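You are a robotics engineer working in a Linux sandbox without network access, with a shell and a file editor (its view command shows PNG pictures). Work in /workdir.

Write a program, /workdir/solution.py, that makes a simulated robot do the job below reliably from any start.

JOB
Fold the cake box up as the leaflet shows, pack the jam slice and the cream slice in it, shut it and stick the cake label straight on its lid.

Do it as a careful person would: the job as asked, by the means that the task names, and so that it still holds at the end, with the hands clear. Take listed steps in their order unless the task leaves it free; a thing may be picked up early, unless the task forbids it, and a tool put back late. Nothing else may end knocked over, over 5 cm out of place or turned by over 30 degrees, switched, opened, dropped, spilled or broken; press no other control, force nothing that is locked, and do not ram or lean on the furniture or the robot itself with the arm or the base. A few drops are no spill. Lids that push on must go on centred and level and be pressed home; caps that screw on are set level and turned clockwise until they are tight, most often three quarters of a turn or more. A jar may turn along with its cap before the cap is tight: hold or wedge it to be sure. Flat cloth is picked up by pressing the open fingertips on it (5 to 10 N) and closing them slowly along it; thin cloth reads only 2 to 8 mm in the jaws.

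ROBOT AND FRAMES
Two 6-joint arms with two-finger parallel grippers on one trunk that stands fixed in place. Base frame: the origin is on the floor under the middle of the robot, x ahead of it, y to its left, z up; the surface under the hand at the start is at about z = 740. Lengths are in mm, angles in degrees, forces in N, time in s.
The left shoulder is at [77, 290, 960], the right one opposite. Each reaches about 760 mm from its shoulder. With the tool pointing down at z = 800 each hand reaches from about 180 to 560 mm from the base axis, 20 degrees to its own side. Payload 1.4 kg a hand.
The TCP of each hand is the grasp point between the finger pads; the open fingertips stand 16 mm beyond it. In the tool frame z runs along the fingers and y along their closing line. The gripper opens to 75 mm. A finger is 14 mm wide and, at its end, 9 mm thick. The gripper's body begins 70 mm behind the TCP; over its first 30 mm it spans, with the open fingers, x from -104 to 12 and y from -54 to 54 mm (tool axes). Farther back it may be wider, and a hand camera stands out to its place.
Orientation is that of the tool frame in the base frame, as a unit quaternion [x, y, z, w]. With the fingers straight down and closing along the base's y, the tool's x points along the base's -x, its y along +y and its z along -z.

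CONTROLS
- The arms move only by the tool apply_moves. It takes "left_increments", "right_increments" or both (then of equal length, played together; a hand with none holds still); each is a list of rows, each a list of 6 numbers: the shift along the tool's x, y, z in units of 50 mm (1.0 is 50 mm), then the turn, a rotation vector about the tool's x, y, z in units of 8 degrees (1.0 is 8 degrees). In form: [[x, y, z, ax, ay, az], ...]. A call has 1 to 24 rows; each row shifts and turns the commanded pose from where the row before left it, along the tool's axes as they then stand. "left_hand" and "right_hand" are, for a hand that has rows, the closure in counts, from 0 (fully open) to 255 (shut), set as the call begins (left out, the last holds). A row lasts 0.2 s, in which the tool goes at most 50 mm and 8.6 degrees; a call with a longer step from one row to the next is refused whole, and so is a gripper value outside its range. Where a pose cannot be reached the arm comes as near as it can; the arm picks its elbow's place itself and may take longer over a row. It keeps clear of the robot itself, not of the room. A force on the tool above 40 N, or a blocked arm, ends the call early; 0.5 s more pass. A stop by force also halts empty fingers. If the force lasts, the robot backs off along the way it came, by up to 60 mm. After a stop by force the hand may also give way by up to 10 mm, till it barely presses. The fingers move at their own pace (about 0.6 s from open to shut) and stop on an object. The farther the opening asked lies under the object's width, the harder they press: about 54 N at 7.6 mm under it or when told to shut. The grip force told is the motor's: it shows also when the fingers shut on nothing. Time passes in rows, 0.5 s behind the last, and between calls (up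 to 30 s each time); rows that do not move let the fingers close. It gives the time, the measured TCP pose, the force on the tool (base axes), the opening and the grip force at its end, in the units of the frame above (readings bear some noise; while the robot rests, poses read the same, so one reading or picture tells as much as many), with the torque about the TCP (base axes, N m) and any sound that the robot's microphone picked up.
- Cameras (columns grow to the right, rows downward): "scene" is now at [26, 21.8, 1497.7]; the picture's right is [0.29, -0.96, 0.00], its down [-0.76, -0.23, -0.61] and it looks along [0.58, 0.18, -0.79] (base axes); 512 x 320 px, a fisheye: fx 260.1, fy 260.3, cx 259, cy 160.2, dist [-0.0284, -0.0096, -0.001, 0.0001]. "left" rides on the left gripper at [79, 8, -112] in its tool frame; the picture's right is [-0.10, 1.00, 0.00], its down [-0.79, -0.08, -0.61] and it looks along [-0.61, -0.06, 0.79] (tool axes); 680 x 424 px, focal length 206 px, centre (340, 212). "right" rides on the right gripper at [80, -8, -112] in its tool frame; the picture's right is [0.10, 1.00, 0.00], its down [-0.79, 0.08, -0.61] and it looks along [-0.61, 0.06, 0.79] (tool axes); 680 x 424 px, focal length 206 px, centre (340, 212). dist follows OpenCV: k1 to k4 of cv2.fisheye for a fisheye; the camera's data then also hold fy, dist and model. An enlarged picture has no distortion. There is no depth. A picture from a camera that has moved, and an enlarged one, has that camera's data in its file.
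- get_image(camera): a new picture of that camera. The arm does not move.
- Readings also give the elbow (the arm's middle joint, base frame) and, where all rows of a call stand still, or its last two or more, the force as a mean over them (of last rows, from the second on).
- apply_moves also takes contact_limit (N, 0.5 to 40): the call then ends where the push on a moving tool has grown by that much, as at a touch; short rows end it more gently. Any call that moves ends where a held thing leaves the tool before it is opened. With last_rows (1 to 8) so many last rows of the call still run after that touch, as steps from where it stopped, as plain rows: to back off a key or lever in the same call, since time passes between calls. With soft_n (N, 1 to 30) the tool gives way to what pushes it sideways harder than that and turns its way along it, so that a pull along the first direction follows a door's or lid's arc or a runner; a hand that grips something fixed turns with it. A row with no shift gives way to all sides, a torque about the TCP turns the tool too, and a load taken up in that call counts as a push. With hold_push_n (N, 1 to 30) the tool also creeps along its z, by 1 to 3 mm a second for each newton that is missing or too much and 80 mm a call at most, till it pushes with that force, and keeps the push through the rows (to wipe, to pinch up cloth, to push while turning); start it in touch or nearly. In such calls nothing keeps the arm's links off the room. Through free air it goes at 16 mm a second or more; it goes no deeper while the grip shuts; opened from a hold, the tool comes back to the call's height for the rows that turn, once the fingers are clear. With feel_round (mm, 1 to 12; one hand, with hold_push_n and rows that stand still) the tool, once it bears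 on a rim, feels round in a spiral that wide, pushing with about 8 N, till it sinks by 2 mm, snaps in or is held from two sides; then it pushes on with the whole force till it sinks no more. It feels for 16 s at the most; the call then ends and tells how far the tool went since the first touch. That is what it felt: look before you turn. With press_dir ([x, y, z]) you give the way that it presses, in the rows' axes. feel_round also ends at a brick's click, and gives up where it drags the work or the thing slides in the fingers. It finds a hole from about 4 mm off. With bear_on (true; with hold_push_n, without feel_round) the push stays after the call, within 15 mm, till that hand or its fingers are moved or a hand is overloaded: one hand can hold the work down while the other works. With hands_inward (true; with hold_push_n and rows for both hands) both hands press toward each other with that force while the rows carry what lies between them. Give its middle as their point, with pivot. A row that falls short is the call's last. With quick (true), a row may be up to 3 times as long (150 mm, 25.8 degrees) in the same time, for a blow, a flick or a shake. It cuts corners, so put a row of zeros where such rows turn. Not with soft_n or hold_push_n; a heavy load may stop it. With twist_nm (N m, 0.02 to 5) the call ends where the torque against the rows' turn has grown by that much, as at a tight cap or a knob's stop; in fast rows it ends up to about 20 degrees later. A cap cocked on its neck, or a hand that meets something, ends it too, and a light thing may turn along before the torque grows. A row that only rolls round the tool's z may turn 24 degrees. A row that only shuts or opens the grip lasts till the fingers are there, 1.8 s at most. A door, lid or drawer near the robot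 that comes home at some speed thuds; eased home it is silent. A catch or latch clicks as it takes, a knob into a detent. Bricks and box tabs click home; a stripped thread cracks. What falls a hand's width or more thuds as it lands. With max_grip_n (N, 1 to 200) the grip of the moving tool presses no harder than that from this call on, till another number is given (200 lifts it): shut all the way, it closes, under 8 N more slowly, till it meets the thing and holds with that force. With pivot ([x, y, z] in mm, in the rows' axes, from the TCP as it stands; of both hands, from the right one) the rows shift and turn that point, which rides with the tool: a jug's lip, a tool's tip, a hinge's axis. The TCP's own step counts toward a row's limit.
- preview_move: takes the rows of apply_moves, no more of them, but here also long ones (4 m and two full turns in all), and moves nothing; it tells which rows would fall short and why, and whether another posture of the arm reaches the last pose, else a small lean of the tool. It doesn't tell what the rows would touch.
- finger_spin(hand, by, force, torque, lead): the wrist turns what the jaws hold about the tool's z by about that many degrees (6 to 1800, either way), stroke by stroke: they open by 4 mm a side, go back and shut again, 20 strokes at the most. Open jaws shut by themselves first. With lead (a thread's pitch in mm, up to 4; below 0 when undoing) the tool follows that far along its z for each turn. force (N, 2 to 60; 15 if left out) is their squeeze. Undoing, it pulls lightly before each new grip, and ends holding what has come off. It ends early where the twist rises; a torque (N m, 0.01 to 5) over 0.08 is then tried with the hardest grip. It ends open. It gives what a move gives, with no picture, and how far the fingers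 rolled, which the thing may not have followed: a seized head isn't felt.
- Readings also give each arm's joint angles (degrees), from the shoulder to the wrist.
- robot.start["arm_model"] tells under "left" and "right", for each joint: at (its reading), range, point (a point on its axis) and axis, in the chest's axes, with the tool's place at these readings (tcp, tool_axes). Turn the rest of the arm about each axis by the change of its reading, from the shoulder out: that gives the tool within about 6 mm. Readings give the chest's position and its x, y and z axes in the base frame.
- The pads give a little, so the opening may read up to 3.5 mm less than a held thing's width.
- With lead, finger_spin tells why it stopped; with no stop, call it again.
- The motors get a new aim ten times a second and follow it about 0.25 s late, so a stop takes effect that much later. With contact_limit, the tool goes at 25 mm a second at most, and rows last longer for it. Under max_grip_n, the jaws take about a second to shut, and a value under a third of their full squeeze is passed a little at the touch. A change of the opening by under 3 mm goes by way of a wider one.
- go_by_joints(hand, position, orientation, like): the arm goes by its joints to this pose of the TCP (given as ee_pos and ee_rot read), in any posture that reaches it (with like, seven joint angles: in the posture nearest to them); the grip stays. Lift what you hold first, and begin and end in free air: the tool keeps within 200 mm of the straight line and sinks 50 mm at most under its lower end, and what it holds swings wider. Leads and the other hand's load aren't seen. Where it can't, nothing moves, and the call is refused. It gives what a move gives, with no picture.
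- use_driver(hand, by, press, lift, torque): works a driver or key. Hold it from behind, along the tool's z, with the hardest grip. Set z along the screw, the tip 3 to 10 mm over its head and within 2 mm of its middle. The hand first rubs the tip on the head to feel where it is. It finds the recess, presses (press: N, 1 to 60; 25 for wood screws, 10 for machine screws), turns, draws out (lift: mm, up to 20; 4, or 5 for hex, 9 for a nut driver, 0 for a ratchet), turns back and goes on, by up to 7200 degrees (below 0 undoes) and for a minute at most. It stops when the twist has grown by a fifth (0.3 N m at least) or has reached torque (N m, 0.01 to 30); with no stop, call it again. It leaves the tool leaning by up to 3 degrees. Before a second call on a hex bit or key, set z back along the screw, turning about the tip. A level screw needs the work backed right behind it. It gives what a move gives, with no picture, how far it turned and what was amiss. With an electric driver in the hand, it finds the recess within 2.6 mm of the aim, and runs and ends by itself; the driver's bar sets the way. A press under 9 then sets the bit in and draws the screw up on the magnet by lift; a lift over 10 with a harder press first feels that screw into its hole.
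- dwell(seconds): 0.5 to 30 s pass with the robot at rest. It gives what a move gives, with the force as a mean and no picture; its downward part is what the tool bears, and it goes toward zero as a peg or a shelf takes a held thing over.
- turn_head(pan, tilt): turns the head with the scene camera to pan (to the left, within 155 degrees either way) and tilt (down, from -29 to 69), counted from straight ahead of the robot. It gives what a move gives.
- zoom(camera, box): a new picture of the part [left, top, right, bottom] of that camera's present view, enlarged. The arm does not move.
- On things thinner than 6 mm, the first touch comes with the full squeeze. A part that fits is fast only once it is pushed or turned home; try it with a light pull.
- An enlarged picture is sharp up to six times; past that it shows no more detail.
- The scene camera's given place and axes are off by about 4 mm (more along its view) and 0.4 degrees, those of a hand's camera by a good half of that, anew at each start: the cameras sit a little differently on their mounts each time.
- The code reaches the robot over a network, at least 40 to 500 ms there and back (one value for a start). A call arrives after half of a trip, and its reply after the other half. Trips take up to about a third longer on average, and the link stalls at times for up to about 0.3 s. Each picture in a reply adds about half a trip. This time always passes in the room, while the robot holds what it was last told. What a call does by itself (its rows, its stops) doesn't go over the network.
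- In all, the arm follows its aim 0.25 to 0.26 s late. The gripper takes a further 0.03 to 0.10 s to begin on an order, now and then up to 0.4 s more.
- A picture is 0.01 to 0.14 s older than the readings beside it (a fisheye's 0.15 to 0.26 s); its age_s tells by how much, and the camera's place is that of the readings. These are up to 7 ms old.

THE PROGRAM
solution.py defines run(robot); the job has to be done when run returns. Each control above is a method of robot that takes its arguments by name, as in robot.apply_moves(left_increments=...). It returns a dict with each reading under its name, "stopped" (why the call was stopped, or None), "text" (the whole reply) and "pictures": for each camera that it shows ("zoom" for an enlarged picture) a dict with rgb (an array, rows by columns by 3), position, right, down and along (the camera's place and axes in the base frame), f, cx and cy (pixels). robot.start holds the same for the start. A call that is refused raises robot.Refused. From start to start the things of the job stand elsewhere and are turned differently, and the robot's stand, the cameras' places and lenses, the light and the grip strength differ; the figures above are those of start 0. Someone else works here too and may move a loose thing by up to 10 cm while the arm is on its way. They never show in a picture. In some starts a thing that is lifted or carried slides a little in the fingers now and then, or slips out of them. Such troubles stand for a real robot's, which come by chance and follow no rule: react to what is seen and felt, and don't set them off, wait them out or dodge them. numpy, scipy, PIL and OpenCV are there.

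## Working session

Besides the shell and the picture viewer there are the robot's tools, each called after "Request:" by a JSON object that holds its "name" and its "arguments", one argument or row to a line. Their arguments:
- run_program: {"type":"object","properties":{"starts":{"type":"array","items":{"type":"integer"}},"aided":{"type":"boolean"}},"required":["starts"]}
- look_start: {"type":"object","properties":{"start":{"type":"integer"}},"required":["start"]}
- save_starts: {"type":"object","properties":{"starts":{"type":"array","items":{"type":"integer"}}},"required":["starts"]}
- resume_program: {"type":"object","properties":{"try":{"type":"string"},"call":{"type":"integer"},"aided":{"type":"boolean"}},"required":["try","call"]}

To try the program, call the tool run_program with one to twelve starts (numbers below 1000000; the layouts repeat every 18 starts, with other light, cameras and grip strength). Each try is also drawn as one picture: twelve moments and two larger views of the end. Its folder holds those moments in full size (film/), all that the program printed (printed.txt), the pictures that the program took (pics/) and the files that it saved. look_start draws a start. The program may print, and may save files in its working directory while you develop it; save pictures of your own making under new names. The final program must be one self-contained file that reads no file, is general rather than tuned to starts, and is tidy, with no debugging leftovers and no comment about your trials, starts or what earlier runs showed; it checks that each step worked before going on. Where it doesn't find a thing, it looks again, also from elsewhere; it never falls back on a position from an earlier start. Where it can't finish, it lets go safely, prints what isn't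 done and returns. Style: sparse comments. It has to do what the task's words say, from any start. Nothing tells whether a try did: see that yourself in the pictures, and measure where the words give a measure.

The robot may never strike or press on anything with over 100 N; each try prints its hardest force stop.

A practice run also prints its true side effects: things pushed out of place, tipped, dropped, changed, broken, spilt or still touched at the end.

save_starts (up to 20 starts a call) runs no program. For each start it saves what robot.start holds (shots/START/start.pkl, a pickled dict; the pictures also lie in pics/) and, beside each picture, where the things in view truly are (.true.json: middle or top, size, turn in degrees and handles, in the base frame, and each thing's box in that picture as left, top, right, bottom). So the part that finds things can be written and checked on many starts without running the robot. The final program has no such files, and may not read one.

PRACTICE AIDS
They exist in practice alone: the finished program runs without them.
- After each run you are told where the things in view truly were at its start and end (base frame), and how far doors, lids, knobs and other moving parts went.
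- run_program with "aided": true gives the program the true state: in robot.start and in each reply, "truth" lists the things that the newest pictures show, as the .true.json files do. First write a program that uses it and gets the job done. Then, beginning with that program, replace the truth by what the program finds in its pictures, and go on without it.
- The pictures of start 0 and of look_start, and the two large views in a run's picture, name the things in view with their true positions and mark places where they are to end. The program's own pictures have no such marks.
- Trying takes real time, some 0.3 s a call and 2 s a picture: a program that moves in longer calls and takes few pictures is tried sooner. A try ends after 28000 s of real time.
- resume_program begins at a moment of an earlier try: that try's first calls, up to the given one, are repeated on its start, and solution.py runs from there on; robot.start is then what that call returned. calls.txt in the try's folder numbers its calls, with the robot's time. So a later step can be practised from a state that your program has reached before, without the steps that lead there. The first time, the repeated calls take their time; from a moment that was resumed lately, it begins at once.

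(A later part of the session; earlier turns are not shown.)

Request:
{"name": "run_program", "arguments": {
  "starts": [224,225,226,227,228,229,230,231,232,233,234,235]
}}

```text
start 224: the program ran to its end; ended at 808 s after 549 calls; force stops 0; side effects: none; picture: runs/102_start224/film.png
truly, at the start (base frame, mm): cake box middle [346.0, -60.0, 741.0], turned -92.0 degrees; jam slice middle [418.0, 227.0, 753.0], turned 145.0 degrees; cake box inside top [350.0, -60.0, 742.0], turned -92.0 degrees; cream slice middle [318.0, 160.0, 755.0], turned 158.0 degrees; cake label middle [471.0, -385.0, 815.0], turned -67.0 degrees; cake box left inner wall middle [352.0, 108.0, 741.0], turned to -0.0 degrees (shut 90.0, open 0.0); cake box left wall top middle [351.0, 81.0, 741.0], turned to -0.0 degrees (shut 90.0, open 0.0); cake box left front ear middle [279.0, 46.0, 741.0], turned to -0.0 degrees (shut 90.0, open 0.0); cake box left outer wall middle [350.0, 52.0, 741.0], turned to -0.0 degrees (shut 90.0, open 0.0); cake box right front ear middle [272.0, -160.0, 741.0], turned to -0.0 degrees (shut 90.0, open 0.0); cake box right outer wall middle [341.0, -172.0, 741.0], turned to -0.0 degrees (shut 90.0, open 0.0); cake box right wall top middle [340.0, -200.0, 741.0], turned to -0.0 degrees (shut 90.0, open 0.0); cake box right inner wall middle [339.0, -227.0, 741.0], turned to -0.0 degrees (shut 90.0, open 0.0); cake box left back ear middle [420.0, 41.0, 741.0], turned to 0.0 degrees (shut 90.0, open 0.0); cake box front wall middle [274.0, -57.0, 741.0], turned to -0.0 degrees (shut 90.0, open 0.0); cake box right back ear middle [412.0, -165.0, 741.0], turned to 0.0 degrees (shut 90.0, open 0.0)
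truly, at the end (base frame, mm): cake box middle [366.0, -23.0, 741.0], turned -85.0 degrees; cream slice middle [369.0, 4.0, 755.0], turned -175.0 degrees; cake label middle [363.0, -49.0, 792.0], turned -87.0 degrees; cake box right wall top middle [374.0, -107.0, 793.0], turned to 87.1 degrees (shut 90.0, open 0.0); cake box right front ear middle [346.0, -109.0, 766.0], turned to 89.3 degrees (shut 90.0, open 0.0); cake box right outer wall middle [374.0, -109.0, 767.0], turned to 89.4 degrees (shut 90.0, open 0.0); cake box right inner wall middle [374.0, -104.0, 768.0], turned to 92.0 degrees (shut 90.0, open 0.0); cake box right lid wing middle [377.0, -97.0, 772.0], turned to 98.7 degrees (shut 90.0, open 0.0); cake box left wall top middle [359.0, 60.0, 793.0], turned to 89.8 degrees (shut 90.0, open 0.0); label feeder middle [516.0, -366.0, 777.0], turned -67.0 degrees; cake box left outer wall middle [359.0, 63.0, 767.0], turned to 89.4 degrees (shut 90.0, open 0.0); cake box left front ear middle [331.0, 58.0, 766.0], turned to 89.3 degrees (shut 90.0, open 0.0); cake box left inner wall middle [359.0, 57.0, 768.0], turned to 89.4 degrees (shut 90.0, open 0.0); cake box left lid wing middle [364.0, 51.0, 772.0], turned to 99.7 degrees (shut 90.0, open 0.0); cake box left back ear middle [387.0, 63.0, 766.0], turned to 89.3 degrees (shut 90.0, open 0.0); cake box lid middle [371.0, -23.0, 791.0], turned to 95.9 degrees (shut 90.0, open 0.0)
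truly, parts that move: cake box left inner wall turns from 90 (shut) to 0 (open) degrees: -0 at the start, -1.7 to 98.9 on the way, 89.4 at the end; cake box left wall top turns from 90 (shut) to 0 (open) degrees: -0 at the start, -0 to 150.5 on the way, 89.8 at the end; cake box left front ear turns from 90 (shut) to 0 (open) degrees: -0 at the start, -35.1 to 172 on the way, 89.3 at the end; cake box left outer wall turns from 90 (shut) to 0 (open) degrees: -0 at the start, -0.2 to 90.6 on the way, 89.4 at the end; cake box right front ear turns from 90 (shut) to 0 (open) degrees: -0 at the start, -35.1 to 172 on the way, 89.3 at the end; cake box right outer wall turns from 90 (shut) to 0 (open) degrees: -0 at the start, -0.7 to 90.1 on the way, 89.4 at the end; cake box right wall top turns from 90 (shut) to 0 (open) degrees: -0 at the start, -0 to 148.4 on the way, 87.1 at the end; cake box right inner wall turns from 90 (shut) to 0 (open) degrees: -0 at the start, -0 to 116.1 on the way, 92 at the end

start 225: the program ran to its end; ended at 680 s after 413 calls; force stops 0; side effects: none; picture: runs/102_start225/film.png
truly, at the start (base frame, mm): cake box middle [426.0, -101.0, 741.0], turned -87.0 degrees; jam slice middle [325.0, 173.0, 753.0], turned 31.0 degrees; cake box inside top [430.0, -101.0, 742.0], turned -87.0 degrees; cream slice middle [491.0, 178.0, 753.0], turned 36.0 degrees; cake label middle [411.0, -347.0, 815.0], turned -123.0 degrees; cake box right front ear middle [361.0, -208.0, 741.0], turned to -0.0 degrees (shut 90.0, open 0.0); cake box right wall top middle [433.0, -241.0, 741.0], turned to -0.0 degrees (shut 90.0, open 0.0); cake box right outer wall middle [432.0, -213.0, 741.0], turned to 0.0 degrees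 (shut 90.0, open 0.0); cake box right inner wall middle [435.0, -269.0, 741.0], turned to -0.0 degrees (shut 90.0, open 0.0); cake box front wall middle [354.0, -105.0, 741.0], turned to 0.0 degrees (shut 90.0, open 0.0); label feeder middle [451.0, -374.0, 777.0], turned -123.0 degrees; cake box left front ear middle [350.0, -2.0, 741.0], turned to -0.0 degrees (shut 90.0, open 0.0); cake box right back ear middle [502.0, -200.0, 741.0], turned to 0.0 degrees (shut 90.0, open 0.0); cake box left inner wall middle [417.0, 67.0, 741.0], turned to -0.0 degrees (shut 90.0, open 0.0); cake box left wall top middle [419.0, 39.0, 741.0], turned to -0.0 degrees (shut 90.0, open 0.0); cake box left outer wall middle [420.0, 11.0, 741.0], turned to 0.0 degrees (shut 90.0, open 0.0)
truly, at the end (base frame, mm): cake box middle [388.0, -6.0, 741.0], turned -87.0 degrees; jam slice middle [469.0, 388.0, 753.0], turned 3.0 degrees; cake box inside top [392.0, -5.0, 742.0], turned -87.0 degrees; cream slice middle [500.0, 296.0, 753.0], turned 1.0 degrees; cake label middle [411.0, -347.0, 815.0], turned -123.0 degrees; label feeder middle [451.0, -374.0, 777.0], turned -123.0 degrees; cake box right wall top middle [393.0, -89.0, 793.0], turned to 90.9 degrees (shut 90.0, open 0.0); cake box left wall top middle [384.0, 78.0, 793.0], turned to 90.5 degrees (shut 90.0, open 0.0); cake box right outer wall middle [393.0, -91.0, 767.0], turned to 89.4 degrees (shut 90.0, open 0.0); cake box right inner wall middle [393.0, -86.0, 768.0], turned to 88.3 degrees (shut 90.0, open 0.0); cake box left outer wall middle [383.0, 80.0, 767.0], turned to 89.4 degrees (shut 90.0, open 0.0); cake box left inner wall middle [384.0, 75.0, 768.0], turned to 88.7 degrees (shut 90.0, open 0.0);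 cake box left back ear middle [413.0, 80.0, 767.0], turned to 89.3 degrees (shut 90.0, open 0.0); cake box left lid wing middle [473.0, 74.0, 825.0], turned to 98.2 degrees (shut 90.0, open 0.0); cake box right lid wing middle [481.0, -75.0, 825.0], turned to 100.1 degrees (shut 90.0, open 0.0); cake box front wall middle [341.0, -8.0, 767.0], turned to 87.5 degrees (shut 90.0, open 0.0)
truly, parts that move: cake box right front ear turns from 90 (shut) to 0 (open) degrees: -0 at the start, -39.4 to 172 on the way, 89.3 at the end; cake box right wall top turns from 90 (shut) to 0 (open) degrees: -0 at the start, -0 to 147.5 on the way, 90.9 at the end; cake box right outer wall turns from 90 (shut) to 0 (open) degrees: 0 at the start, -0.5 to 90.1 on the way, 89.4 at the end; cake box right inner wall turns from 90 (shut) to 0 (open) degrees: -0 at the start, -0.3 to 107.3 on the way, 88.3 at the end; cake box front wall turns from 90 (shut) to 0 (open) degrees: 0 at the start, 0 to 153.5 on the way, 87.5 at the end; cake box left front ear turns from 90 (shut) to 0 (open) degrees: -0 at the start, -39.4 to 172 on the way, 89.3 at the end; cake box right back ear turns from 90 (shut) to 0 (open) degrees: 0 at the start, -18.9 to 172 on the way, 89.3 at the end; cake box left inner wall turns from 90 (shut) to 0 (open) degrees: -0 at the start, -0 to 101.3 on the way, 88.7 at the end
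Not done: packing the slices, shutting the box, sticking the label on (the jam slice is not in the fingers)

start 226: the program ran to its end; ended at 813 s after 550 calls; force stops 0; side effects: none; picture: runs/102_start226/film.png
truly, at the start (base frame, mm): cake box middle [427.0, -31.0, 741.0], turned -57.0 degrees; jam slice middle [444.0, 286.0, 753.0], turned -169.0 degrees; cake box inside top [430.0, -29.0, 742.0], turned -57.0 degrees; cream slice middle [578.0, 171.0, 755.0], turned -43.0 degrees; cake label middle [336.0, -307.0, 815.0], turned -120.0 degrees; cake box front wall middle [367.0, -70.0, 741.0], turned to -0.0 degrees (shut 90.0, open 0.0); cake box left inner wall middle [336.0, 110.0, 741.0], turned to -0.0 degrees (shut 90.0, open 0.0); cake box left wall top middle [351.0, 87.0, 741.0], turned to -0.0 degrees (shut 90.0, open 0.0); cake box right front ear middle [424.0, -156.0, 741.0], turned to -0.0 degrees (shut 90.0, open 0.0); cake box left back ear middle [430.0, 94.0, 741.0], turned to 0.0 degrees (shut 90.0, open 0.0); cake box left outer wall middle [366.0, 63.0, 741.0], turned to 0.0 degrees (shut 90.0, open 0.0); cake box left front ear middle [312.0, 17.0, 741.0], turned to -0.0 degrees (shut 90.0, open 0.0); cake box left lid wing middle [496.0, 128.0, 741.0], turned to 0.0 degrees (shut 90.0, open 0.0); cake box right outer wall middle [488.0, -125.0, 741.0], turned to -0.0 degrees (shut 90.0, open 0.0); label feeder middle [378.0, -331.0, 777.0], turned -120.0 degrees; cake box right wall top middle [503.0, -149.0, 741.0], turned to -0.0 degrees (shut 90.0, open 0.0)
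truly, at the end (base frame, mm): cake box middle [364.0, 46.0, 741.0], turned -86.0 degrees; cream slice middle [360.0, 77.0, 755.0], turned 4.0 degrees; cake label middle [365.0, 23.0, 792.0], turned -86.0 degrees; label feeder middle [378.0, -331.0, 777.0], turned -120.0 degrees; cake box left wall top middle [358.0, 130.0, 793.0], turned to 90.7 degrees (shut 90.0, open 0.0); cake box left front ear middle [330.0, 128.0, 766.0], turned to 89.3 degrees (shut 90.0, open 0.0); cake box left outer wall middle [357.0, 132.0, 767.0], turned to 89.4 degrees (shut 90.0, open 0.0); cake box left inner wall middle [358.0, 127.0, 768.0], turned to 88.5 degrees (shut 90.0, open 0.0); cake box left lid wing middle [364.0, 123.0, 772.0], turned to 93.0 degrees (shut 90.0, open 0.0); cake box lid middle [369.0, 47.0, 791.0], turned to 97.6 degrees (shut 90.0, open 0.0); cake box right wall top middle [369.0, -37.0, 793.0], turned to 91.2 degrees (shut 90.0, open 0.0); cake box front wall middle [317.0, 43.0, 767.0], turned to 87.6 degrees (shut 90.0, open 0.0); cake box tuck flap middle [322.0, 43.0, 766.0], turned to 81.2 degrees (shut 90.0, open 0.0); cake box right front ear middle [342.0, -39.0, 766.0], turned to 89.3 degrees (shut 90.0, open 0.0); cake box right outer wall middle [370.0, -40.0, 767.0], turned to 89.4 degrees (shut 90.0, open 0.0); cake box right inner wall middle [369.0, -35.0, 768.0], turned to 88.0 degrees (shut 90.0, open 0.0)
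truly, parts that move: cake box front wall turns from 90 (shut) to 0 (open) degrees: -0 at the start, -0 to 155.6 on the way, 87.6 at the end; cake box left inner wall turns from 90 (shut) to 0 (open) degrees: -0 at the start, -0.4 to 106.2 on the way, 88.5 at the end; cake box left wall top turns from 90 (shut) to 0 (open) degrees: -0 at the start, -0 to 146.3 on the way, 90.7 at the end; cake box right front ear turns from 90 (shut) to 0 (open) degrees: -0 at the start, -47.5 to 172 on the way, 89.3 at the end; cake box left back ear turns from 90 (shut) to 0 (open) degrees: 0 at the start, -40.1 to 172 on the way, 89.3 at the end; cake box left outer wall turns from 90 (shut) to 0 (open) degrees: 0 at the start, -1 to 90.4 on the way, 89.4 at the end; cake box left front ear turns from 90 (shut) to 0 (open) degrees: -0 at the start, -47.5 to 172 on the way, 89.3 at the end; cake box left lid wing turns from 90 (shut) to 0 (open) degrees: 0 at the start, 0 to 172 on the way, 93 at the end

start 227: the program ran to its end; ended at 849 s after 561 calls; force stops 0; side effects: none; picture: runs/102_start227/film.png
truly, at the start (base frame, mm): cake box middle [463.0, -60.0, 741.0], turned 103.0 degrees; jam slice middle [464.0, 190.0, 753.0], turned -115.0 degrees; cake box inside top [459.0, -61.0, 742.0], turned 103.0 degrees; cream slice middle [286.0, 113.0, 753.0], turned 99.0 degrees; cake label middle [452.0, -402.0, 815.0], turned -86.0 degrees; cake box left lid wing middle [345.0, -187.0, 741.0], turned to 0.0 degrees (shut 90.0, open 0.0); cake box right lid wing middle [301.0, 1.0, 741.0], turned to 0.0 degrees (shut 90.0, open 0.0); cake box left back ear middle [418.0, -176.0, 741.0], turned to 0.0 degrees (shut 90.0, open 0.0); cake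 box lid middle [324.0, -92.0, 741.0], turned to -0.0 degrees (shut 90.0, open 0.0); cake box back wall middle [393.0, -77.0, 741.0], turned to -0.0 degrees (shut 90.0, open 0.0); cake box right back ear middle [371.0, 24.0, 741.0], turned to 0.0 degrees (shut 90.0, open 0.0); cake box tuck flap middle [258.0, -108.0, 741.0], turned to -0.0 degrees (shut 90.0, open 0.0); cake box left outer wall middle [488.0, -169.0, 741.0], turned to -0.0 degrees (shut 90.0, open 0.0); cake box left wall top middle [495.0, -197.0, 741.0], turned to -0.0 degrees (shut 90.0, open 0.0); cake box left inner wall middle [501.0, -224.0, 741.0], turned to -0.0 degrees (shut 90.0, open 0.0); cake box right inner wall middle [425.0, 103.0, 741.0], turned to -0.0 degrees (shut 90.0, open 0.0)
truly, at the end (base frame, mm): cake box middle [362.0, -17.0, 741.0], turned -88.0 degrees; cream slice middle [367.0, 12.0, 755.0], turned 179.0 degrees; cake label middle [361.0, -43.0, 792.0], turned -88.0 degrees; cake box right wall top middle [366.0, -101.0, 793.0], turned to 93.5 degrees (shut 90.0, open 0.0); cake box right front ear middle [338.0, -102.0, 766.0], turned to 89.3 degrees (shut 90.0, open 0.0); cake box right outer wall middle [366.0, -103.0, 767.0], turned to 89.5 degrees (shut 90.0, open 0.0); cake box right inner wall middle [365.0, -98.0, 767.0], turned to 85.7 degrees (shut 90.0, open 0.0); cake box right lid wing middle [367.0, -93.0, 772.0], turned to 95.4 degrees (shut 90.0, open 0.0); cake box left wall top middle [359.0, 66.0, 793.0], turned to 89.7 degrees (shut 90.0, open 0.0); cake box left front ear middle [332.0, 65.0, 766.0], turned to 89.3 degrees (shut 90.0, open 0.0); cake box left outer wall middle [359.0, 69.0, 767.0], turned to 89.4 degrees (shut 90.0, open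 0.0); label feeder middle [500.0, -398.0, 777.0], turned -86.0 degrees; cake box left inner wall middle [360.0, 64.0, 768.0], turned to 89.5 degrees (shut 90.0, open 0.0); cake box left lid wing middle [362.0, 59.0, 772.0], turned to 94.7 degrees (shut 90.0, open 0.0); cake box left back ear middle [386.0, 67.0, 765.0], turned to 89.4 degrees (shut 90.0, open 0.0); cake box lid middle [364.0, -17.0, 791.0], turned to 93.5 degrees (shut 90.0, open 0.0)
truly, parts that move: cake box left lid wing turns from 90 (shut) to 0 (open) degrees: 0 at the start, 0 to 172 on the way, 94.7 at the end; cake box right lid wing turns from 90 (shut) to 0 (open) degrees: 0 at the start, 0 to 172 on the way, 95.4 at the end; cake box left back ear turns from 90 (shut) to 0 (open) degrees: 0 at the start, -35.3 to 172 on the way, 89.4 at the end; cake box lid turns from 90 (shut) to 0 (open) degrees: -0 at the start, -117 to 97.2 on the way, 93.5 at the end; cake box back wall turns from 90 (shut) to 0 (open) degrees: -0 at the start, -0 to 152.3 on the way, 89.1 at the end; cake box right back ear turns from 90 (shut) to 0 (open) degrees: 0 at the start, -16 to 172 on the way, 89.4 at the end; cake box tuck flap turns from 90 (shut) to 0 (open) degrees: -0 at the start, -0 to 115.1 on the way, 85.7 at the end; cake box left outer wall turns from 90 (shut) to 0 (open) degrees: -0 at the start, -0.1 to 90.6 on the way, 89.4 at the end

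start 228: the program ran to its end; ended at 830 s after 551 calls; force stops 0; side effects: none; picture: runs/102_start228/film.png
truly, at the start (base frame, mm): cake box middle [348.0, -58.0, 741.0], turned -117.0 degrees; jam slice middle [409.0, 214.0, 753.0], turned -17.0 degrees; cake box inside top [352.0, -59.0, 742.0], turned -117.0 degrees; cream slice middle [520.0, 174.0, 753.0], turned 35.0 degrees; cake label middle [346.0, -393.0, 815.0], turned -117.0 degrees; cake box right back ear middle [364.0, -181.0, 741.0], turned to 0.0 degrees (shut 90.0, open 0.0); cake box right outer wall middle [297.0, -157.0, 741.0], turned to -0.0 degrees (shut 90.0, open 0.0); cake box right wall top middle [284.0, -182.0, 741.0], turned to -0.0 degrees (shut 90.0, open 0.0); cake box right inner wall middle [272.0, -207.0, 741.0], turned to -0.0 degrees (shut 90.0, open 0.0); cake box left front ear middle [333.0, 66.0, 741.0], turned to -0.0 degrees (shut 90.0, open 0.0); cake box right lid wing middle [432.0, -209.0, 741.0], turned to 0.0 degrees (shut 90.0, open 0.0); cake box back wall middle [413.0, -90.0, 741.0], turned to -0.0 degrees (shut 90.0, open 0.0); cake box left inner wall middle [425.0, 92.0, 741.0], turned to -0.0 degrees (shut 90.0, open 0.0); cake box left wall top middle [412.0, 67.0, 741.0], turned to -0.0 degrees (shut 90.0, open 0.0); cake box right front ear middle [239.0, -117.0, 741.0], turned to -0.0 degrees (shut 90.0, open 0.0); cake box left outer wall middle [400.0, 42.0, 741.0], turned to -0.0 degrees (shut 90.0, open 0.0)
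truly, at the end (base frame, mm): cake box middle [364.0, -26.0, 741.0], turned -90.0 degrees; cream slice middle [362.0, 6.0, 755.0], turned 2.0 degrees; cake label middle [363.0, -49.0, 792.0], turned -90.0 degrees; label feeder middle [388.0, -415.0, 777.0], turned -117.0 degrees; cake box right wall top middle [364.0, -109.0, 793.0], turned to 91.0 degrees (shut 90.0, open 0.0); cake box right front ear middle [336.0, -109.0, 766.0], turned to 89.3 degrees (shut 90.0, open 0.0); cake box right outer wall middle [364.0, -112.0, 767.0], turned to 89.4 degrees (shut 90.0, open 0.0); cake box right inner wall middle [364.0, -106.0, 768.0], turned to 88.2 degrees (shut 90.0, open 0.0); cake box right lid wing middle [367.0, -100.0, 772.0], turned to 99.9 degrees (shut 90.0, open 0.0); cake box left wall top middle [364.0, 58.0, 793.0], turned to 91.7 degrees (shut 90.0, open 0.0); cake box left front ear middle [337.0, 58.0, 766.0], turned to 89.3 degrees (shut 90.0, open 0.0); cake box left outer wall middle [364.0, 60.0, 767.0], turned to 89.4 degrees (shut 90.0, open 0.0); cake box left inner wall middle [364.0, 55.0, 768.0], turned to 87.5 degrees (shut 90.0, open 0.0); cake box left lid wing middle [367.0, 49.0, 772.0], turned to 98.2 degrees (shut 90.0, open 0.0); cake box lid middle [367.0, -26.0, 791.0], turned to 94.9 degrees (shut 90.0, open 0.0); cake box front wall middle [317.0, -26.0, 767.0], turned to 86.7 degrees (shut 90.0, open 0.0)
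truly, parts that move: cake box right back ear turns from 90 (shut) to 0 (open) degrees: 0 at the start, -12.3 to 172 on the way, 89.3 at the end; cake box right outer wall turns from 90 (shut) to 0 (open) degrees: -0 at the start, -0.1 to 90.4 on the way, 89.4 at the end; cake box right wall top turns from 90 (shut) to 0 (open) degrees: -0 at the start, -0 to 148 on the way, 91 at the end; cake box right inner wall turns from 90 (shut) to 0 (open) degrees: -0 at the start, -0.2 to 107.7 on the way, 88.2 at the end; cake box left front ear turns from 90 (shut) to 0 (open) degrees: -0 at the start, -43.1 to 172 on the way, 89.3 at the end; cake box right lid wing turns from 90 (shut) to 0 (open) degrees: 0 at the start, 0 to 172 on the way, 99.9 at the end; cake box back wall turns from 90 (shut) to 0 (open) degrees: -0 at the start, -0.2 to 151.3 on the way, 87.7 at the end; cake box left inner wall turns from 90 (shut) to 0 (open) degrees: -0 at the start, -0.4 to 104.6 on the way, 87.5 at the end

start 229: the program ran to its end; ended at 810 s after 563 calls; force stops 0; side effects: none; picture: runs/102_start229/film.png
truly, at the start (base frame, mm): cake box middle [466.0, -9.0, 741.0], turned -108.0 degrees; jam slice middle [516.0, 182.0, 755.0], turned 4.0 degrees; cake box inside top [470.0, -10.0, 742.0], turned -108.0 degrees; cream slice middle [400.0, 182.0, 753.0], turned 41.0 degrees; cake label middle [414.0, -450.0, 815.0], turned -68.0 degrees; cake box right inner wall middle [414.0, -169.0, 741.0], turned to -0.0 degrees (shut 90.0, open 0.0); cake box right wall top middle [423.0, -142.0, 741.0], turned to -0.0 degrees (shut 90.0, open 0.0); cake box right front ear middle [368.0, -85.0, 741.0], turned to -0.0 degrees (shut 90.0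, open 0.0); cake box right outer wall middle [432.0, -116.0, 741.0], turned to -0.0 degrees (shut 90.0, open 0.0); cake box left front ear middle [432.0, 111.0, 741.0], turned to -0.0 degrees (shut 90.0, open 0.0); cake box front wall middle [398.0, 13.0, 741.0], turned to 0.0 degrees (shut 90.0, open 0.0); cake box right back ear middle [501.0, -129.0, 741.0], turned to 0.0 degrees (shut 90.0, open 0.0); cake box left outer wall middle [501.0, 97.0, 741.0], turned to 0.0 degrees (shut 90.0, open 0.0); cake box left wall top middle [510.0, 124.0, 741.0], turned to -0.0 degrees (shut 90.0, open 0.0); cake box left inner wall middle [518.0, 151.0, 741.0], turned to -0.0 degrees (shut 90.0, open 0.0); cake box right lid wing middle [573.0, -145.0, 741.0], turned to 0.0 degrees (shut 90.0, open 0.0)
truly, at the end (base frame, mm): cake box middle [375.0, -19.0, 741.0], turned -91.0 degrees; cream slice middle [372.0, 9.0, 755.0], turned 2.0 degrees; cake label middle [372.0, -41.0, 792.0], turned -91.0 degrees; cake box right wall top middle [373.0, -103.0, 793.0], turned to 89.7 degrees (shut 90.0, open 0.0); cake box right front ear middle [346.0, -102.0, 766.0], turned to 89.3 degrees (shut 90.0, open 0.0); cake box right outer wall middle [373.0, -105.0, 767.0], turned to 89.4 degrees (shut 90.0, open 0.0); cake box right inner wall middle [373.0, -100.0, 768.0], turned to 89.5 degrees (shut 90.0, open 0.0); cake box right lid wing middle [375.0, -94.0, 772.0], turned to 97.1 degrees (shut 90.0, open 0.0); label feeder middle [459.0, -432.0, 777.0], turned -68.0 degrees; cake box left wall top middle [377.0, 64.0, 793.0], turned to 93.7 degrees (shut 90.0, open 0.0); cake box left front ear middle [350.0, 65.0, 766.0], turned to 89.3 degrees (shut 90.0, open 0.0); cake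 box left outer wall middle [377.0, 67.0, 767.0], turned to 89.5 degrees (shut 90.0, open 0.0); cake box left inner wall middle [377.0, 62.0, 767.0], turned to 85.5 degrees (shut 90.0, open 0.0); cake box left lid wing middle [379.0, 57.0, 772.0], turned to 94.5 degrees (shut 90.0, open 0.0); cake box left back ear middle [404.0, 64.0, 766.0], turned to 89.4 degrees (shut 90.0, open 0.0); cake box lid middle [377.0, -19.0, 791.0], turned to 93.6 degrees (shut 90.0, open 0.0)
truly, parts that move: cake box right inner wall turns from 90 (shut) to 0 (open) degrees: -0 at the start, -2.7 to 107.7 on the way, 89.5 at the end; cake box right wall top turns from 90 (shut) to 0 (open) degrees: -0 at the start, -0 to 149.8 on the way, 89.7 at the end; cake box right front ear turns from 90 (shut) to 0 (open) degrees: -0 at the start, -45.2 to 172 on the way, 89.3 at the end; cake box right outer wall turns from 90 (shut) to 0 (open) degrees: -0 at the start, -0.2 to 90.4 on the way, 89.4 at the end; cake box left front ear turns from 90 (shut) to 0 (open) degrees: -0 at the start, -45.2 to 172 on the way, 89.3 at the end; cake box front wall turns from 90 (shut) to 0 (open) degrees: 0 at the start, 0 to 155.4 on the way, 87.3 at the end; cake box right back ear turns from 90 (shut) to 0 (open) degrees: 0 at the start, -12.5 to 172 on the way, 89.4 at the end; cake box left outer wall turns from 90 (shut) to 0 (open) degrees: 0 at the start, -0.7 to 90.2 on the way, 89.5 at the end

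start 230: the program ran to its end; ended at 984 s after 575 calls; force stops 0; side effects: none; picture: runs/102_start230/film.png
truly, at the start (base frame, mm): cake box middle [442.0, 21.0, 741.0], turned -96.0 degrees; jam slice middle [642.0, 169.0, 753.0], turned 116.0 degrees; cake box inside top [446.0, 21.0, 742.0], turned -96.0 degrees; cream slice middle [507.0, 240.0, 755.0], turned -115.0 degrees; cake label middle [553.0, -289.0, 815.0], turned -89.0 degrees; cake box left front ear middle [383.0, 131.0, 741.0], turned to -0.0 degrees (shut 90.0, open 0.0); cake box left inner wall middle [459.0, 188.0, 741.0], turned to -0.0 degrees (shut 90.0, open 0.0); cake box left wall top middle [456.0, 161.0, 741.0], turned to -0.0 degrees (shut 90.0, open 0.0); cake box left outer wall middle [454.0, 133.0, 741.0], turned to -0.0 degrees (shut 90.0, open 0.0); cake box front wall middle [371.0, 29.0, 741.0], turned to -0.0 degrees (shut 90.0, open 0.0); cake box left back ear middle [522.0, 116.0, 741.0], turned to 0.0 degrees (shut 90.0, open 0.0); cake box right front ear middle [362.0, -74.0, 741.0], turned to -0.0 degrees (shut 90.0, open 0.0); cake box right inner wall middle [425.0, -146.0, 741.0], turned to -0.0 degrees (shut 90.0, open 0.0); cake box right wall top middle [428.0, -118.0, 741.0], turned to -0.0 degrees (shut 90.0, open 0.0); cake box right outer wall middle [430.0, -90.0, 741.0], turned to -0.0 degrees (shut 90.0, open 0.0); cake box back wall middle [514.0, 14.0, 741.0], turned to 0.0 degrees (shut 90.0, open 0.0)
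truly, at the end (base frame, mm): cake box middle [380.0, 57.0, 741.0], turned -91.0 degrees; jam slice middle [381.0, 26.0, 755.0], turned -180.0 degrees; cream slice middle [379.0, 89.0, 755.0], turned 1.0 degrees; cake label middle [378.0, 35.0, 792.0], turned -90.0 degrees; cake box left wall top middle [382.0, 141.0, 793.0], turned to 90.3 degrees (shut 90.0, open 0.0); cake box left front ear middle [354.0, 141.0, 766.0], turned to 89.3 degrees (shut 90.0, open 0.0); cake box left outer wall middle [382.0, 143.0, 767.0], turned to 89.4 degrees (shut 90.0, open 0.0); cake box left inner wall middle [382.0, 138.0, 768.0], turned to 88.9 degrees (shut 90.0, open 0.0); cake box left lid wing middle [385.0, 132.0, 772.0], turned to 97.4 degrees (shut 90.0, open 0.0); cake box left back ear middle [409.0, 140.0, 766.0], turned to 89.3 degrees (shut 90.0, open 0.0); cake box lid middle [384.0, 57.0, 791.0], turned to 95.0 degrees (shut 90.0, open 0.0); cake box front wall middle [333.0, 58.0, 767.0], turned to 86.1 degrees (shut 90.0, open 0.0); cake box tuck flap middle [338.0, 58.0, 766.0], turned to 84.1 degrees (shut 90.0, open 0.0); cake box right wall top middle [379.0, -27.0, 793.0], turned to 88.6 degrees (shut 90.0, open 0.0); cake box right front ear middle [351.0, -26.0, 766.0], turned to 89.3 degrees (shut 90.0, open 0.0); cake box back wall middle [427.0, 56.0, 767.0], turned to 87.7 degrees (shut 90.0, open 0.0)
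truly, parts that move: cake box left front ear turns from 90 (shut) to 0 (open) degrees: -0 at the start, -41.5 to 172 on the way, 89.3 at the end; cake box left inner wall turns from 90 (shut) to 0 (open) degrees: -0 at the start, -0 to 104.3 on the way, 88.9 at the end; cake box left wall top turns from 90 (shut) to 0 (open) degrees: -0 at the start, -0 to 141.6 on the way, 90.3 at the end; cake box left outer wall turns from 90 (shut) to 0 (open) degrees: -0 at the start, -0.3 to 90.3 on the way, 89.4 at the end; cake box front wall turns from 90 (shut) to 0 (open) degrees: -0 at the start, -0 to 154.3 on the way, 86.1 at the end; cake box left back ear turns from 90 (shut) to 0 (open) degrees: 0 at the start, -34.5 to 172 on the way, 89.3 at the end; cake box right front ear turns from 90 (shut) to 0 (open) degrees: -0 at the start, -41.5 to 172 on the way, 89.3 at the end; cake box right inner wall turns from 90 (shut) to 0 (open) degrees: -0 at the start, -0 to 112.5 on the way, 90.6 at the end

start 231: the program ran to its end; ended at 880 s after 602 calls; force stops 0; side effects: none; picture: runs/102_start231/film.png
truly, at the start (base frame, mm): cake box middle [453.0, -2.0, 741.0], turned -122.0 degrees; jam slice middle [392.0, 184.0, 753.0], turned -40.0 degrees; cake box inside top [457.0, -4.0, 742.0], turned -122.0 degrees; cream slice middle [605.0, 166.0, 755.0], turned -84.0 degrees; cake label middle [537.0, -475.0, 815.0], turned -76.0 degrees; cake box right inner wall middle [364.0, -144.0, 741.0], turned to -0.0 degrees (shut 90.0, open 0.0); cake box right wall top middle [379.0, -121.0, 741.0], turned to -0.0 degrees (shut 90.0, open 0.0); cake box right front ear middle [339.0, -52.0, 741.0], turned to -0.0 degrees (shut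 90.0, open 0.0); cake box right outer wall middle [394.0, -97.0, 741.0], turned to -0.0 degrees (shut 90.0, open 0.0); cake box front wall middle [393.0, 36.0, 741.0], turned to -0.0 degrees (shut 90.0, open 0.0); cake box right back ear middle [458.0, -126.0, 741.0], turned to 0.0 degrees (shut 90.0, open 0.0); cake box left front ear middle [449.0, 123.0, 741.0], turned to -0.0 degrees (shut 90.0, open 0.0); cake box right lid wing middle [524.0, -160.0, 741.0], turned to 0.0 degrees (shut 90.0, open 0.0); cake box left outer wall middle [513.0, 93.0, 741.0], turned to -0.0 degrees (shut 90.0, open 0.0); cake box back wall middle [515.0, -40.0, 741.0], turned to 0.0 degrees (shut 90.0, open 0.0); cake box left wall top middle [528.0, 117.0, 741.0], turned to -0.0 degrees (shut 90.0, open 0.0)
truly, at the end (base frame, mm): cake box middle [383.0, -30.0, 741.0], turned -90.0 degrees; cream slice middle [379.0, 1.0, 755.0], turned 1.0 degrees; cake label middle [381.0, -54.0, 792.0], turned -90.0 degrees; cake box right wall top middle [383.0, -113.0, 793.0], turned to 89.5 degrees (shut 90.0, open 0.0); cake box right front ear middle [355.0, -113.0, 766.0], turned to 89.3 degrees (shut 90.0, open 0.0); cake box right outer wall middle [383.0, -116.0, 767.0], turned to 89.4 degrees (shut 90.0, open 0.0); cake box right inner wall middle [383.0, -110.0, 768.0], turned to 89.7 degrees (shut 90.0, open 0.0); cake box right lid wing middle [387.0, -104.0, 772.0], turned to 99.1 degrees (shut 90.0, open 0.0); cake box left wall top middle [383.0, 54.0, 793.0], turned to 90.5 degrees (shut 90.0, open 0.0); cake box left front ear middle [355.0, 54.0, 766.0], turned to 89.3 degrees (shut 90.0, open 0.0); cake box left outer wall middle [383.0, 56.0, 767.0], turned to 89.4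 degrees (shut 90.0, open 0.0); cake box left inner wall middle [383.0, 51.0, 768.0], turned to 88.7 degrees (shut 90.0, open 0.0); cake box left lid wing middle [388.0, 45.0, 772.0], turned to 97.5 degrees (shut 90.0, open 0.0); cake box lid middle [388.0, -30.0, 791.0], turned to 96.8 degrees (shut 90.0, open 0.0); cake box front wall middle [335.0, -30.0, 767.0], turned to 86.7 degrees (shut 90.0, open 0.0); cake box tuck flap middle [341.0, -30.0, 766.0], turned to 82.0 degrees (shut 90.0, open 0.0)
truly, parts that move: cake box right inner wall turns from 90 (shut) to 0 (open) degrees: -0 at the start, -0 to 102.8 on the way, 89.7 at the end; cake box right wall top turns from 90 (shut) to 0 (open) degrees: -0 at the start, -0 to 147.4 on the way, 89.5 at the end; cake box right front ear turns from 90 (shut) to 0 (open) degrees: -0 at the start, -38.3 to 172 on the way, 89.3 at the end; cake box right outer wall turns from 90 (shut) to 0 (open) degrees: -0 at the start, -0.2 to 90.4 on the way, 89.4 at the end; cake box front wall turns from 90 (shut) to 0 (open) degrees: -0 at the start, -0 to 153.4 on the way, 86.7 at the end; cake box right back ear turns from 90 (shut) to 0 (open) degrees: 0 at the start, -10.5 to 172 on the way, 89.3 at the end; cake box left front ear turns from 90 (shut) to 0 (open) degrees: -0 at the start, -38.3 to 172 on the way, 89.3 at the end; cake box right lid wing turns from 90 (shut) to 0 (open) degrees: 0 at the start, 0 to 172 on the way, 99.1 at the end

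start 232: the program ran to its end; ended at 921 s after 582 calls; force stops 1, the hardest at 40 N; side effects: none; picture: runs/102_start232/film.png
truly, at the start (base frame, mm): cake box middle [403.0, 99.0, 741.0], turned -80.0 degrees; jam slice middle [377.0, 354.0, 753.0], turned 61.0 degrees; cake box inside top [407.0, 100.0, 742.0], turned -80.0 degrees; cream slice middle [541.0, 383.0, 753.0], turned 16.0 degrees; cake label middle [378.0, -337.0, 815.0], turned -83.0 degrees; cake box right front ear middle [353.0, -15.0, 741.0], turned to -0.0 degrees (shut 90.0, open 0.0); cake box front wall middle [333.0, 86.0, 741.0], turned to 0.0 degrees (shut 90.0, open 0.0); cake box right outer wall middle [423.0, -11.0, 741.0], turned to -0.0 degrees (shut 90.0, open 0.0); cake box right wall top middle [428.0, -39.0, 741.0], turned to -0.0 degrees (shut 90.0, open 0.0); cake box right inner wall middle [433.0, -66.0, 741.0], turned to -0.0 degrees (shut 90.0, open 0.0); cake box left front ear middle [316.0, 188.0, 741.0], turned to -0.0 degrees (shut 90.0, open 0.0); cake box left wall top middle [378.0, 237.0, 741.0], turned to -0.0 degrees (shut 90.0, open 0.0); cake box left inner wall middle [373.0, 264.0, 741.0], turned to -0.0 degrees (shut 90.0, open 0.0); cake box left outer wall middle [383.0, 209.0, 741.0], turned to -0.0 degrees (shut 90.0, open 0.0); cake box left back ear middle [454.0, 213.0, 741.0], turned to 0.0 degrees (shut 90.0, open 0.0); cake box right back ear middle [491.0, 10.0, 741.0], turned to 0.0 degrees (shut 90.0, open 0.0)
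truly, at the end (base frame, mm): cake box middle [385.0, 6.0, 741.0], turned -89.0 degrees; jam slice middle [382.0, -26.0, 755.0], turned -1.0 degrees; cake box inside top [389.0, 7.0, 742.0], turned -89.0 degrees; cream slice middle [383.0, 37.0, 755.0], turned 2.0 degrees; cake label middle [387.0, -16.0, 792.0], turned -89.0 degrees; label feeder middle [426.0, -331.0, 777.0], turned -83.0 degrees; cake box left wall top middle [383.0, 90.0, 793.0], turned to 91.9 degrees (shut 90.0, open 0.0); cake box left front ear middle [355.0, 89.0, 766.0], turned to 89.3 degrees (shut 90.0, open 0.0); cake box right wall top middle [387.0, -77.0, 793.0], turned to 90.5 degrees (shut 90.0, open 0.0); cake box left outer wall middle [383.0, 92.0, 767.0], turned to 89.4 degrees (shut 90.0, open 0.0); cake box left inner wall middle [383.0, 87.0, 768.0], turned to 87.3 degrees (shut 90.0, open 0.0); cake box right front ear middle [359.0, -78.0, 766.0], turned to 89.3 degrees (shut 90.0, open 0.0); cake box left lid wing middle [386.0, 81.0, 772.0], turned to 99.0 degrees (shut 90.0, open 0.0); cake box right outer wall middle [387.0, -80.0, 767.0], turned to 89.4 degrees (shut 90.0, open 0.0); cake box right inner wall middle [387.0, -74.0, 768.0], turned to 88.7 degrees (shut 90.0, open 0.0); cake box right lid wing middle [390.0, -68.0, 772.0], turned to 100.4 degrees (shut 90.0, open 0.0)
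truly, parts that move: cake box right front ear turns from 90 (shut) to 0 (open) degrees: -0 at the start, -44.8 to 172 on the way, 89.3 at the end; cake box front wall turns from 90 (shut) to 0 (open) degrees: 0 at the start, 0 to 155 on the way, 87.2 at the end; cake box right outer wall turns from 90 (shut) to 0 (open) degrees: -0 at the start, -0 to 90.1 on the way, 89.4 at the end; cake box right wall top turns from 90 (shut) to 0 (open) degrees: -0 at the start, -0 to 145.5 on the way, 90.5 at the end; cake box right inner wall turns from 90 (shut) to 0 (open) degrees: -0 at the start, -0 to 105 on the way, 88.7 at the end; cake box left front ear turns from 90 (shut) to 0 (open) degrees: -0 at the start, -44.8 to 172 on the way, 89.3 at the end; cake box left wall top turns from 90 (shut) to 0 (open) degrees: -0 at the start, -0 to 142.5 on the way, 91.9 at the end; cake box left inner wall turns from 90 (shut) to 0 (open) degrees: -0 at the start, -0 to 107.3 on the way, 87.3 at the end

start 233: the program ran to its end; ended at 808 s after 557 calls; force stops 0; side effects: none; picture: runs/102_start233/film.png
truly, at the start (base frame, mm): cake box middle [383.0, -158.0, 741.0], turned -83.0 degrees; jam slice middle [549.0, 160.0, 753.0], turned 99.0 degrees; cake box inside top [387.0, -158.0, 742.0], turned -83.0 degrees; cream slice middle [303.0, 168.0, 753.0], turned 44.0 degrees; cake label middle [427.0, -468.0, 815.0], turned -89.0 degrees; cake box left inner wall middle [362.0, 9.0, 741.0], turned to -0.0 degrees (shut 90.0, open 0.0); cake box left wall top middle [366.0, -19.0, 741.0], turned to -0.0 degrees (shut 90.0, open 0.0); cake box left front ear middle [300.0, -64.0, 741.0], turned to -0.0 degrees (shut 90.0, open 0.0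); cake box right front ear middle [325.0, -269.0, 741.0], turned to -0.0 degrees (shut 90.0, open 0.0); cake box left outer wall middle [369.0, -47.0, 741.0], turned to -0.0 degrees (shut 90.0, open 0.0); cake box front wall middle [311.0, -167.0, 741.0], turned to 0.0 degrees (shut 90.0, open 0.0); cake box right outer wall middle [396.0, -269.0, 741.0], turned to -0.0 degrees (shut 90.0, open 0.0); cake box right wall top middle [400.0, -297.0, 741.0], turned to -0.0 degrees (shut 90.0, open 0.0); cake box right inner wall middle [403.0, -325.0, 741.0], turned to -0.0 degrees (shut 90.0, open 0.0); cake box right back ear middle [465.0, -252.0, 741.0], turned to 0.0 degrees (shut 90.0, open 0.0); cake box left back ear middle [440.0, -47.0, 741.0], turned to 0.0 degrees (shut 90.0, open 0.0)
truly, at the end (base frame, mm): cake box middle [361.0, -27.0, 741.0], turned -92.0 degrees; cream slice middle [358.0, 3.0, 755.0], turned 178.0 degrees; cake label middle [362.0, -52.0, 792.0], turned -91.0 degrees; cake box right wall top middle [359.0, -111.0, 793.0], turned to 89.5 degrees (shut 90.0, open 0.0); cake box right outer wall middle [359.0, -113.0, 767.0], turned to 89.4 degrees (shut 90.0, open 0.0); cake box right inner wall middle [359.0, -108.0, 768.0], turned to 89.7 degrees (shut 90.0, open 0.0); cake box right lid wing middle [365.0, -102.0, 772.0], turned to 99.5 degrees (shut 90.0, open 0.0); cake box right back ear middle [388.0, -112.0, 767.0], turned to 89.3 degrees (shut 90.0, open 0.0); cake box left wall top middle [364.0, 57.0, 793.0], turned to 88.9 degrees (shut 90.0, open 0.0); cake box left outer wall middle [364.0, 59.0, 767.0], turned to 89.4 degrees (shut 90.0, open 0.0); cake box left inner wall middle [364.0, 54.0, 768.0], turned to 90.3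 degrees (shut 90.0, open 0.0); cake box left lid wing middle [370.0, 47.0, 772.0], turned to 99.6 degrees (shut 90.0, open 0.0); label feeder middle [475.0, -467.0, 777.0], turned -89.0 degrees; cake box left back ear middle [393.0, 56.0, 767.0], turned to 89.3 degrees (shut 90.0, open 0.0); cake box lid middle [368.0, -27.0, 791.0], turned to 98.3 degrees (shut 90.0, open 0.0); cake box front wall middle [315.0, -26.0, 767.0], turned to 88.7 degrees (shut 90.0, open 0.0)
truly, parts that move: cake box left inner wall turns from 90 (shut) to 0 (open) degrees: -0 at the start, -0 to 100.9 on the way, 90.3 at the end; cake box left wall top turns from 90 (shut) to 0 (open) degrees: -0 at the start, -0 to 144.8 on the way, 88.9 at the end; cake box left front ear turns from 90 (shut) to 0 (open) degrees: -0 at the start, -40.9 to 172 on the way, 89.4 at the end; cake box right front ear turns from 90 (shut) to 0 (open) degrees: -0 at the start, -40.9 to 172 on the way, 89.4 at the end; cake box left outer wall turns from 90 (shut) to 0 (open) degrees: -0 at the start, -0.1 to 90.5 on the way, 89.4 at the end; cake box front wall turns from 90 (shut) to 0 (open) degrees: 0 at the start, 0 to 154.2 on the way, 88.7 at the end; cake box right outer wall turns from 90 (shut) to 0 (open) degrees: -0 at the start, -0.7 to 90 on the way, 89.4 at the end; cake box right wall top turns from 90 (shut) to 0 (open) degrees: -0 at the start, -0 to 147.6 on the way, 89.5 at the end

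start 234: the program ran to its end; ended at 943 s after 540 calls; force stops 0; side effects: none; picture: runs/102_start234/film.png
truly, at the start (base frame, mm): cake box middle [426.0, -38.0, 741.0], turned -120.0 degrees; jam slice middle [343.0, 174.0, 753.0], turned -146.0 degrees; cake box inside top [430.0, -40.0, 742.0], turned -120.0 degrees; cream slice middle [386.0, 272.0, 753.0], turned -6.0 degrees; cake label middle [473.0, -425.0, 815.0], turned -106.0 degrees; cake box left front ear middle [416.0, 86.0, 741.0], turned to -0.0 degrees (shut 90.0, open 0.0); cake box front wall middle [364.0, -2.0, 741.0], turned to 0.0 degrees (shut 90.0, open 0.0); cake box right front ear middle [314.0, -93.0, 741.0], turned to -0.0 degrees (shut 90.0, open 0.0); cake box right wall top middle [357.0, -160.0, 741.0], turned to -0.0 degrees (shut 90.0, open 0.0); cake box right outer wall middle [371.0, -135.0, 741.0], turned to -0.0 degrees (shut 90.0, open 0.0); cake box right inner wall middle [343.0, -184.0, 741.0], turned to -0.0 degrees (shut 90.0, open 0.0); cake box left outer wall middle [481.0, 60.0, 741.0], turned to -0.0 degrees (shut 90.0, open 0.0); cake box left wall top middle [495.0, 84.0, 741.0], turned to -0.0 degrees (shut 90.0, open 0.0); cake box left inner wall middle [509.0, 108.0, 741.0], turned to -0.0 degrees (shut 90.0, open 0.0); cake box right back ear middle [436.0, -162.0, 741.0], turned to 0.0 degrees (shut 90.0, open 0.0); cake box back wall middle [489.0, -73.0, 741.0], turned to -0.0 degrees (shut 90.0, open 0.0)
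truly, at the end (base frame, mm): cake box middle [365.0, -25.0, 741.0], turned -89.0 degrees; cream slice middle [361.0, 5.0, 755.0], turned 4.0 degrees; cake label middle [360.0, -49.0, 792.0], turned -88.0 degrees; cake box right wall top middle [367.0, -108.0, 793.0], turned to 91.3 degrees (shut 90.0, open 0.0); cake box right front ear middle [340.0, -109.0, 766.0], turned to 89.3 degrees (shut 90.0, open 0.0); cake box right outer wall middle [367.0, -111.0, 767.0], turned to 89.4 degrees (shut 90.0, open 0.0); cake box right inner wall middle [367.0, -105.0, 768.0], turned to 87.9 degrees (shut 90.0, open 0.0); cake box right lid wing middle [372.0, -99.0, 772.0], turned to 98.9 degrees (shut 90.0, open 0.0); cake box right back ear middle [395.0, -107.0, 767.0], turned to 89.3 degrees (shut 90.0, open 0.0); cake box left wall top middle [363.0, 59.0, 793.0], turned to 94.0 degrees (shut 90.0, open 0.0); cake box left front ear middle [336.0, 58.0, 766.0], turned to 89.3 degrees (shut 90.0, open 0.0); cake box left outer wall middle [363.0, 61.0, 767.0], turned to 89.4 degrees (shut 90.0, open 0.0); cake box left inner wall middle [363.0, 56.0, 767.0], turned to 85.1 degrees (shut 90.0, open 0.0); cake box left lid wing middle [368.0, 50.0, 772.0], turned to 98.7 degrees (shut 90.0, open 0.0); cake box lid middle [370.0, -24.0, 791.0], turned to 97.2 degrees (shut 90.0, open 0.0); cake box front wall middle [318.0, -26.0, 767.0], turned to 87.3 degrees (shut 90.0, open 0.0)
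truly, parts that move: cake box left front ear turns from 90 (shut) to 0 (open) degrees: -0 at the start, -40.4 to 172 on the way, 89.3 at the end; cake box front wall turns from 90 (shut) to 0 (open) degrees: 0 at the start, 0 to 153.9 on the way, 87.3 at the end; cake box right front ear turns from 90 (shut) to 0 (open) degrees: -0 at the start, -40.4 to 172 on the way, 89.3 at the end; cake box right wall top turns from 90 (shut) to 0 (open) degrees: -0 at the start, -0 to 150.1 on the way, 91.3 at the end; cake box right outer wall turns from 90 (shut) to 0 (open) degrees: -0 at the start, -0.7 to 90.2 on the way, 89.4 at the end; cake box right inner wall turns from 90 (shut) to 0 (open) degrees: -0 at the start, -1.9 to 102.3 on the way, 87.9 at the end; cake box left outer wall turns from 90 (shut) to 0 (open) degrees: -0 at the start, -0 to 90 on the way, 89.4 at the end; cake box left wall top turns from 90 (shut) to 0 (open) degrees: -0 at the start, -0 to 146.7 on the way, 94 at the end

start 235: the program ran to its end; ended at 859 s after 539 calls; force stops 0; side effects: none; picture: runs/102_start235/film.png
truly, at the start (base frame, mm): cake box middle [476.0, -134.0, 741.0], turned -90.0 degrees; jam slice middle [411.0, 244.0, 753.0], turned 110.0 degrees; cake box inside top [480.0, -134.0, 742.0], turned -90.0 degrees; cream slice middle [523.0, 289.0, 753.0], turned -120.0 degrees; cake label middle [497.0, -486.0, 815.0], turned -68.0 degrees; cake box front wall middle [404.0, -134.0, 741.0], turned to 0.0 degrees (shut 90.0, open 0.0); cake box right front ear middle [406.0, -237.0, 741.0], turned to -0.0 degrees (shut 90.0, open 0.0); cake box right outer wall middle [477.0, -246.0, 741.0], turned to -0.0 degrees (shut 90.0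, open 0.0); cake box left front ear middle [405.0, -31.0, 741.0], turned to -0.0 degrees (shut 90.0, open 0.0); cake box right wall top middle [477.0, -274.0, 741.0], turned to -0.0 degrees (shut 90.0, open 0.0); cake box right inner wall middle [477.0, -302.0, 741.0], turned to -0.0 degrees (shut 90.0, open 0.0); cake box left outer wall middle [475.0, -22.0, 741.0], turned to -0.0 degrees (shut 90.0, open 0.0); cake box back wall middle [548.0, -133.0, 741.0], turned to -0.0 degrees (shut 90.0, open 0.0); cake box right back ear middle [547.0, -236.0, 741.0], turned to 0.0 degrees (shut 90.0, open 0.0); cake box left inner wall middle [474.0, 34.0, 741.0], turned to -0.0 degrees (shut 90.0, open 0.0); cake box left wall top middle [475.0, 6.0, 741.0], turned to -0.0 degrees (shut 90.0, open 0.0)
truly, at the end (base frame, mm): cake box middle [387.0, -21.0, 741.0], turned -87.0 degrees; cream slice middle [383.0, 6.0, 755.0], turned -174.0 degrees; cake label middle [387.0, -44.0, 791.0], turned -87.0 degrees; cake box right wall top middle [391.0, -105.0, 793.0], turned to 89.4 degrees (shut 90.0, open 0.0); cake box right outer wall middle [392.0, -107.0, 767.0], turned to 89.4 degrees (shut 90.0, open 0.0); cake box right inner wall middle [391.0, -102.0, 768.0], turned to 89.8 degrees (shut 90.0, open 0.0); cake box right lid wing middle [398.0, -95.0, 772.0], turned to 99.5 degrees (shut 90.0, open 0.0); cake box right back ear middle [421.0, -103.0, 767.0], turned to 89.3 degrees (shut 90.0, open 0.0); cake box left wall top middle [383.0, 63.0, 793.0], turned to 91.3 degrees (shut 90.0, open 0.0); cake box left outer wall middle [382.0, 65.0, 767.0], turned to 89.4 degrees (shut 90.0, open 0.0); cake box left inner wall middle [383.0, 60.0, 768.0], turned to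 87.9 degrees (shut 90.0, open 0.0); cake box left lid wing middle [391.0, 54.0, 772.0], turned to 99.0 degrees (shut 90.0, open 0.0); cake box left back ear middle [412.0, 64.0, 767.0], turned to 89.3 degrees (shut 90.0, open 0.0); cake box front wall middle [341.0, -23.0, 767.0], turned to 89.5 degrees (shut 90.0, open 0.0); cake box tuck flap middle [347.0, -23.0, 766.0], turned to 78.9 degrees (shut 90.0, open 0.0); cake box lid middle [395.0, -20.0, 791.0], turned to 99.6 degrees (shut 90.0, open 0.0)
truly, parts that move: cake box front wall turns from 90 (shut) to 0 (open) degrees: 0 at the start, 0 to 151.4 on the way, 89.5 at the end; cake box right front ear turns from 90 (shut) to 0 (open) degrees: -0 at the start, -31.1 to 172 on the way, 89.4 at the end; cake box right outer wall turns from 90 (shut) to 0 (open) degrees: -0 at the start, -0.6 to 89.8 on the way, 89.4 at the end; cake box left front ear turns from 90 (shut) to 0 (open) degrees: -0 at the start, -31.1 to 172 on the way, 89.4 at the end; cake box right wall top turns from 90 (shut) to 0 (open) degrees: -0 at the start, -0 to 146.1 on the way, 89.4 at the end; cake box right inner wall turns from 90 (shut) to 0 (open) degrees: -0 at the start, -0 to 104.6 on the way, 89.8 at the end; cake box left outer wall turns from 90 (shut) to 0 (open) degrees: -0 at the start, -0.2 to 90.2 on the way, 89.4 at the end; cake box back wall turns from 90 (shut) to 0 (open) degrees: -0 at the start, -0.1 to 152.2 on the way, 83 at the end
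```

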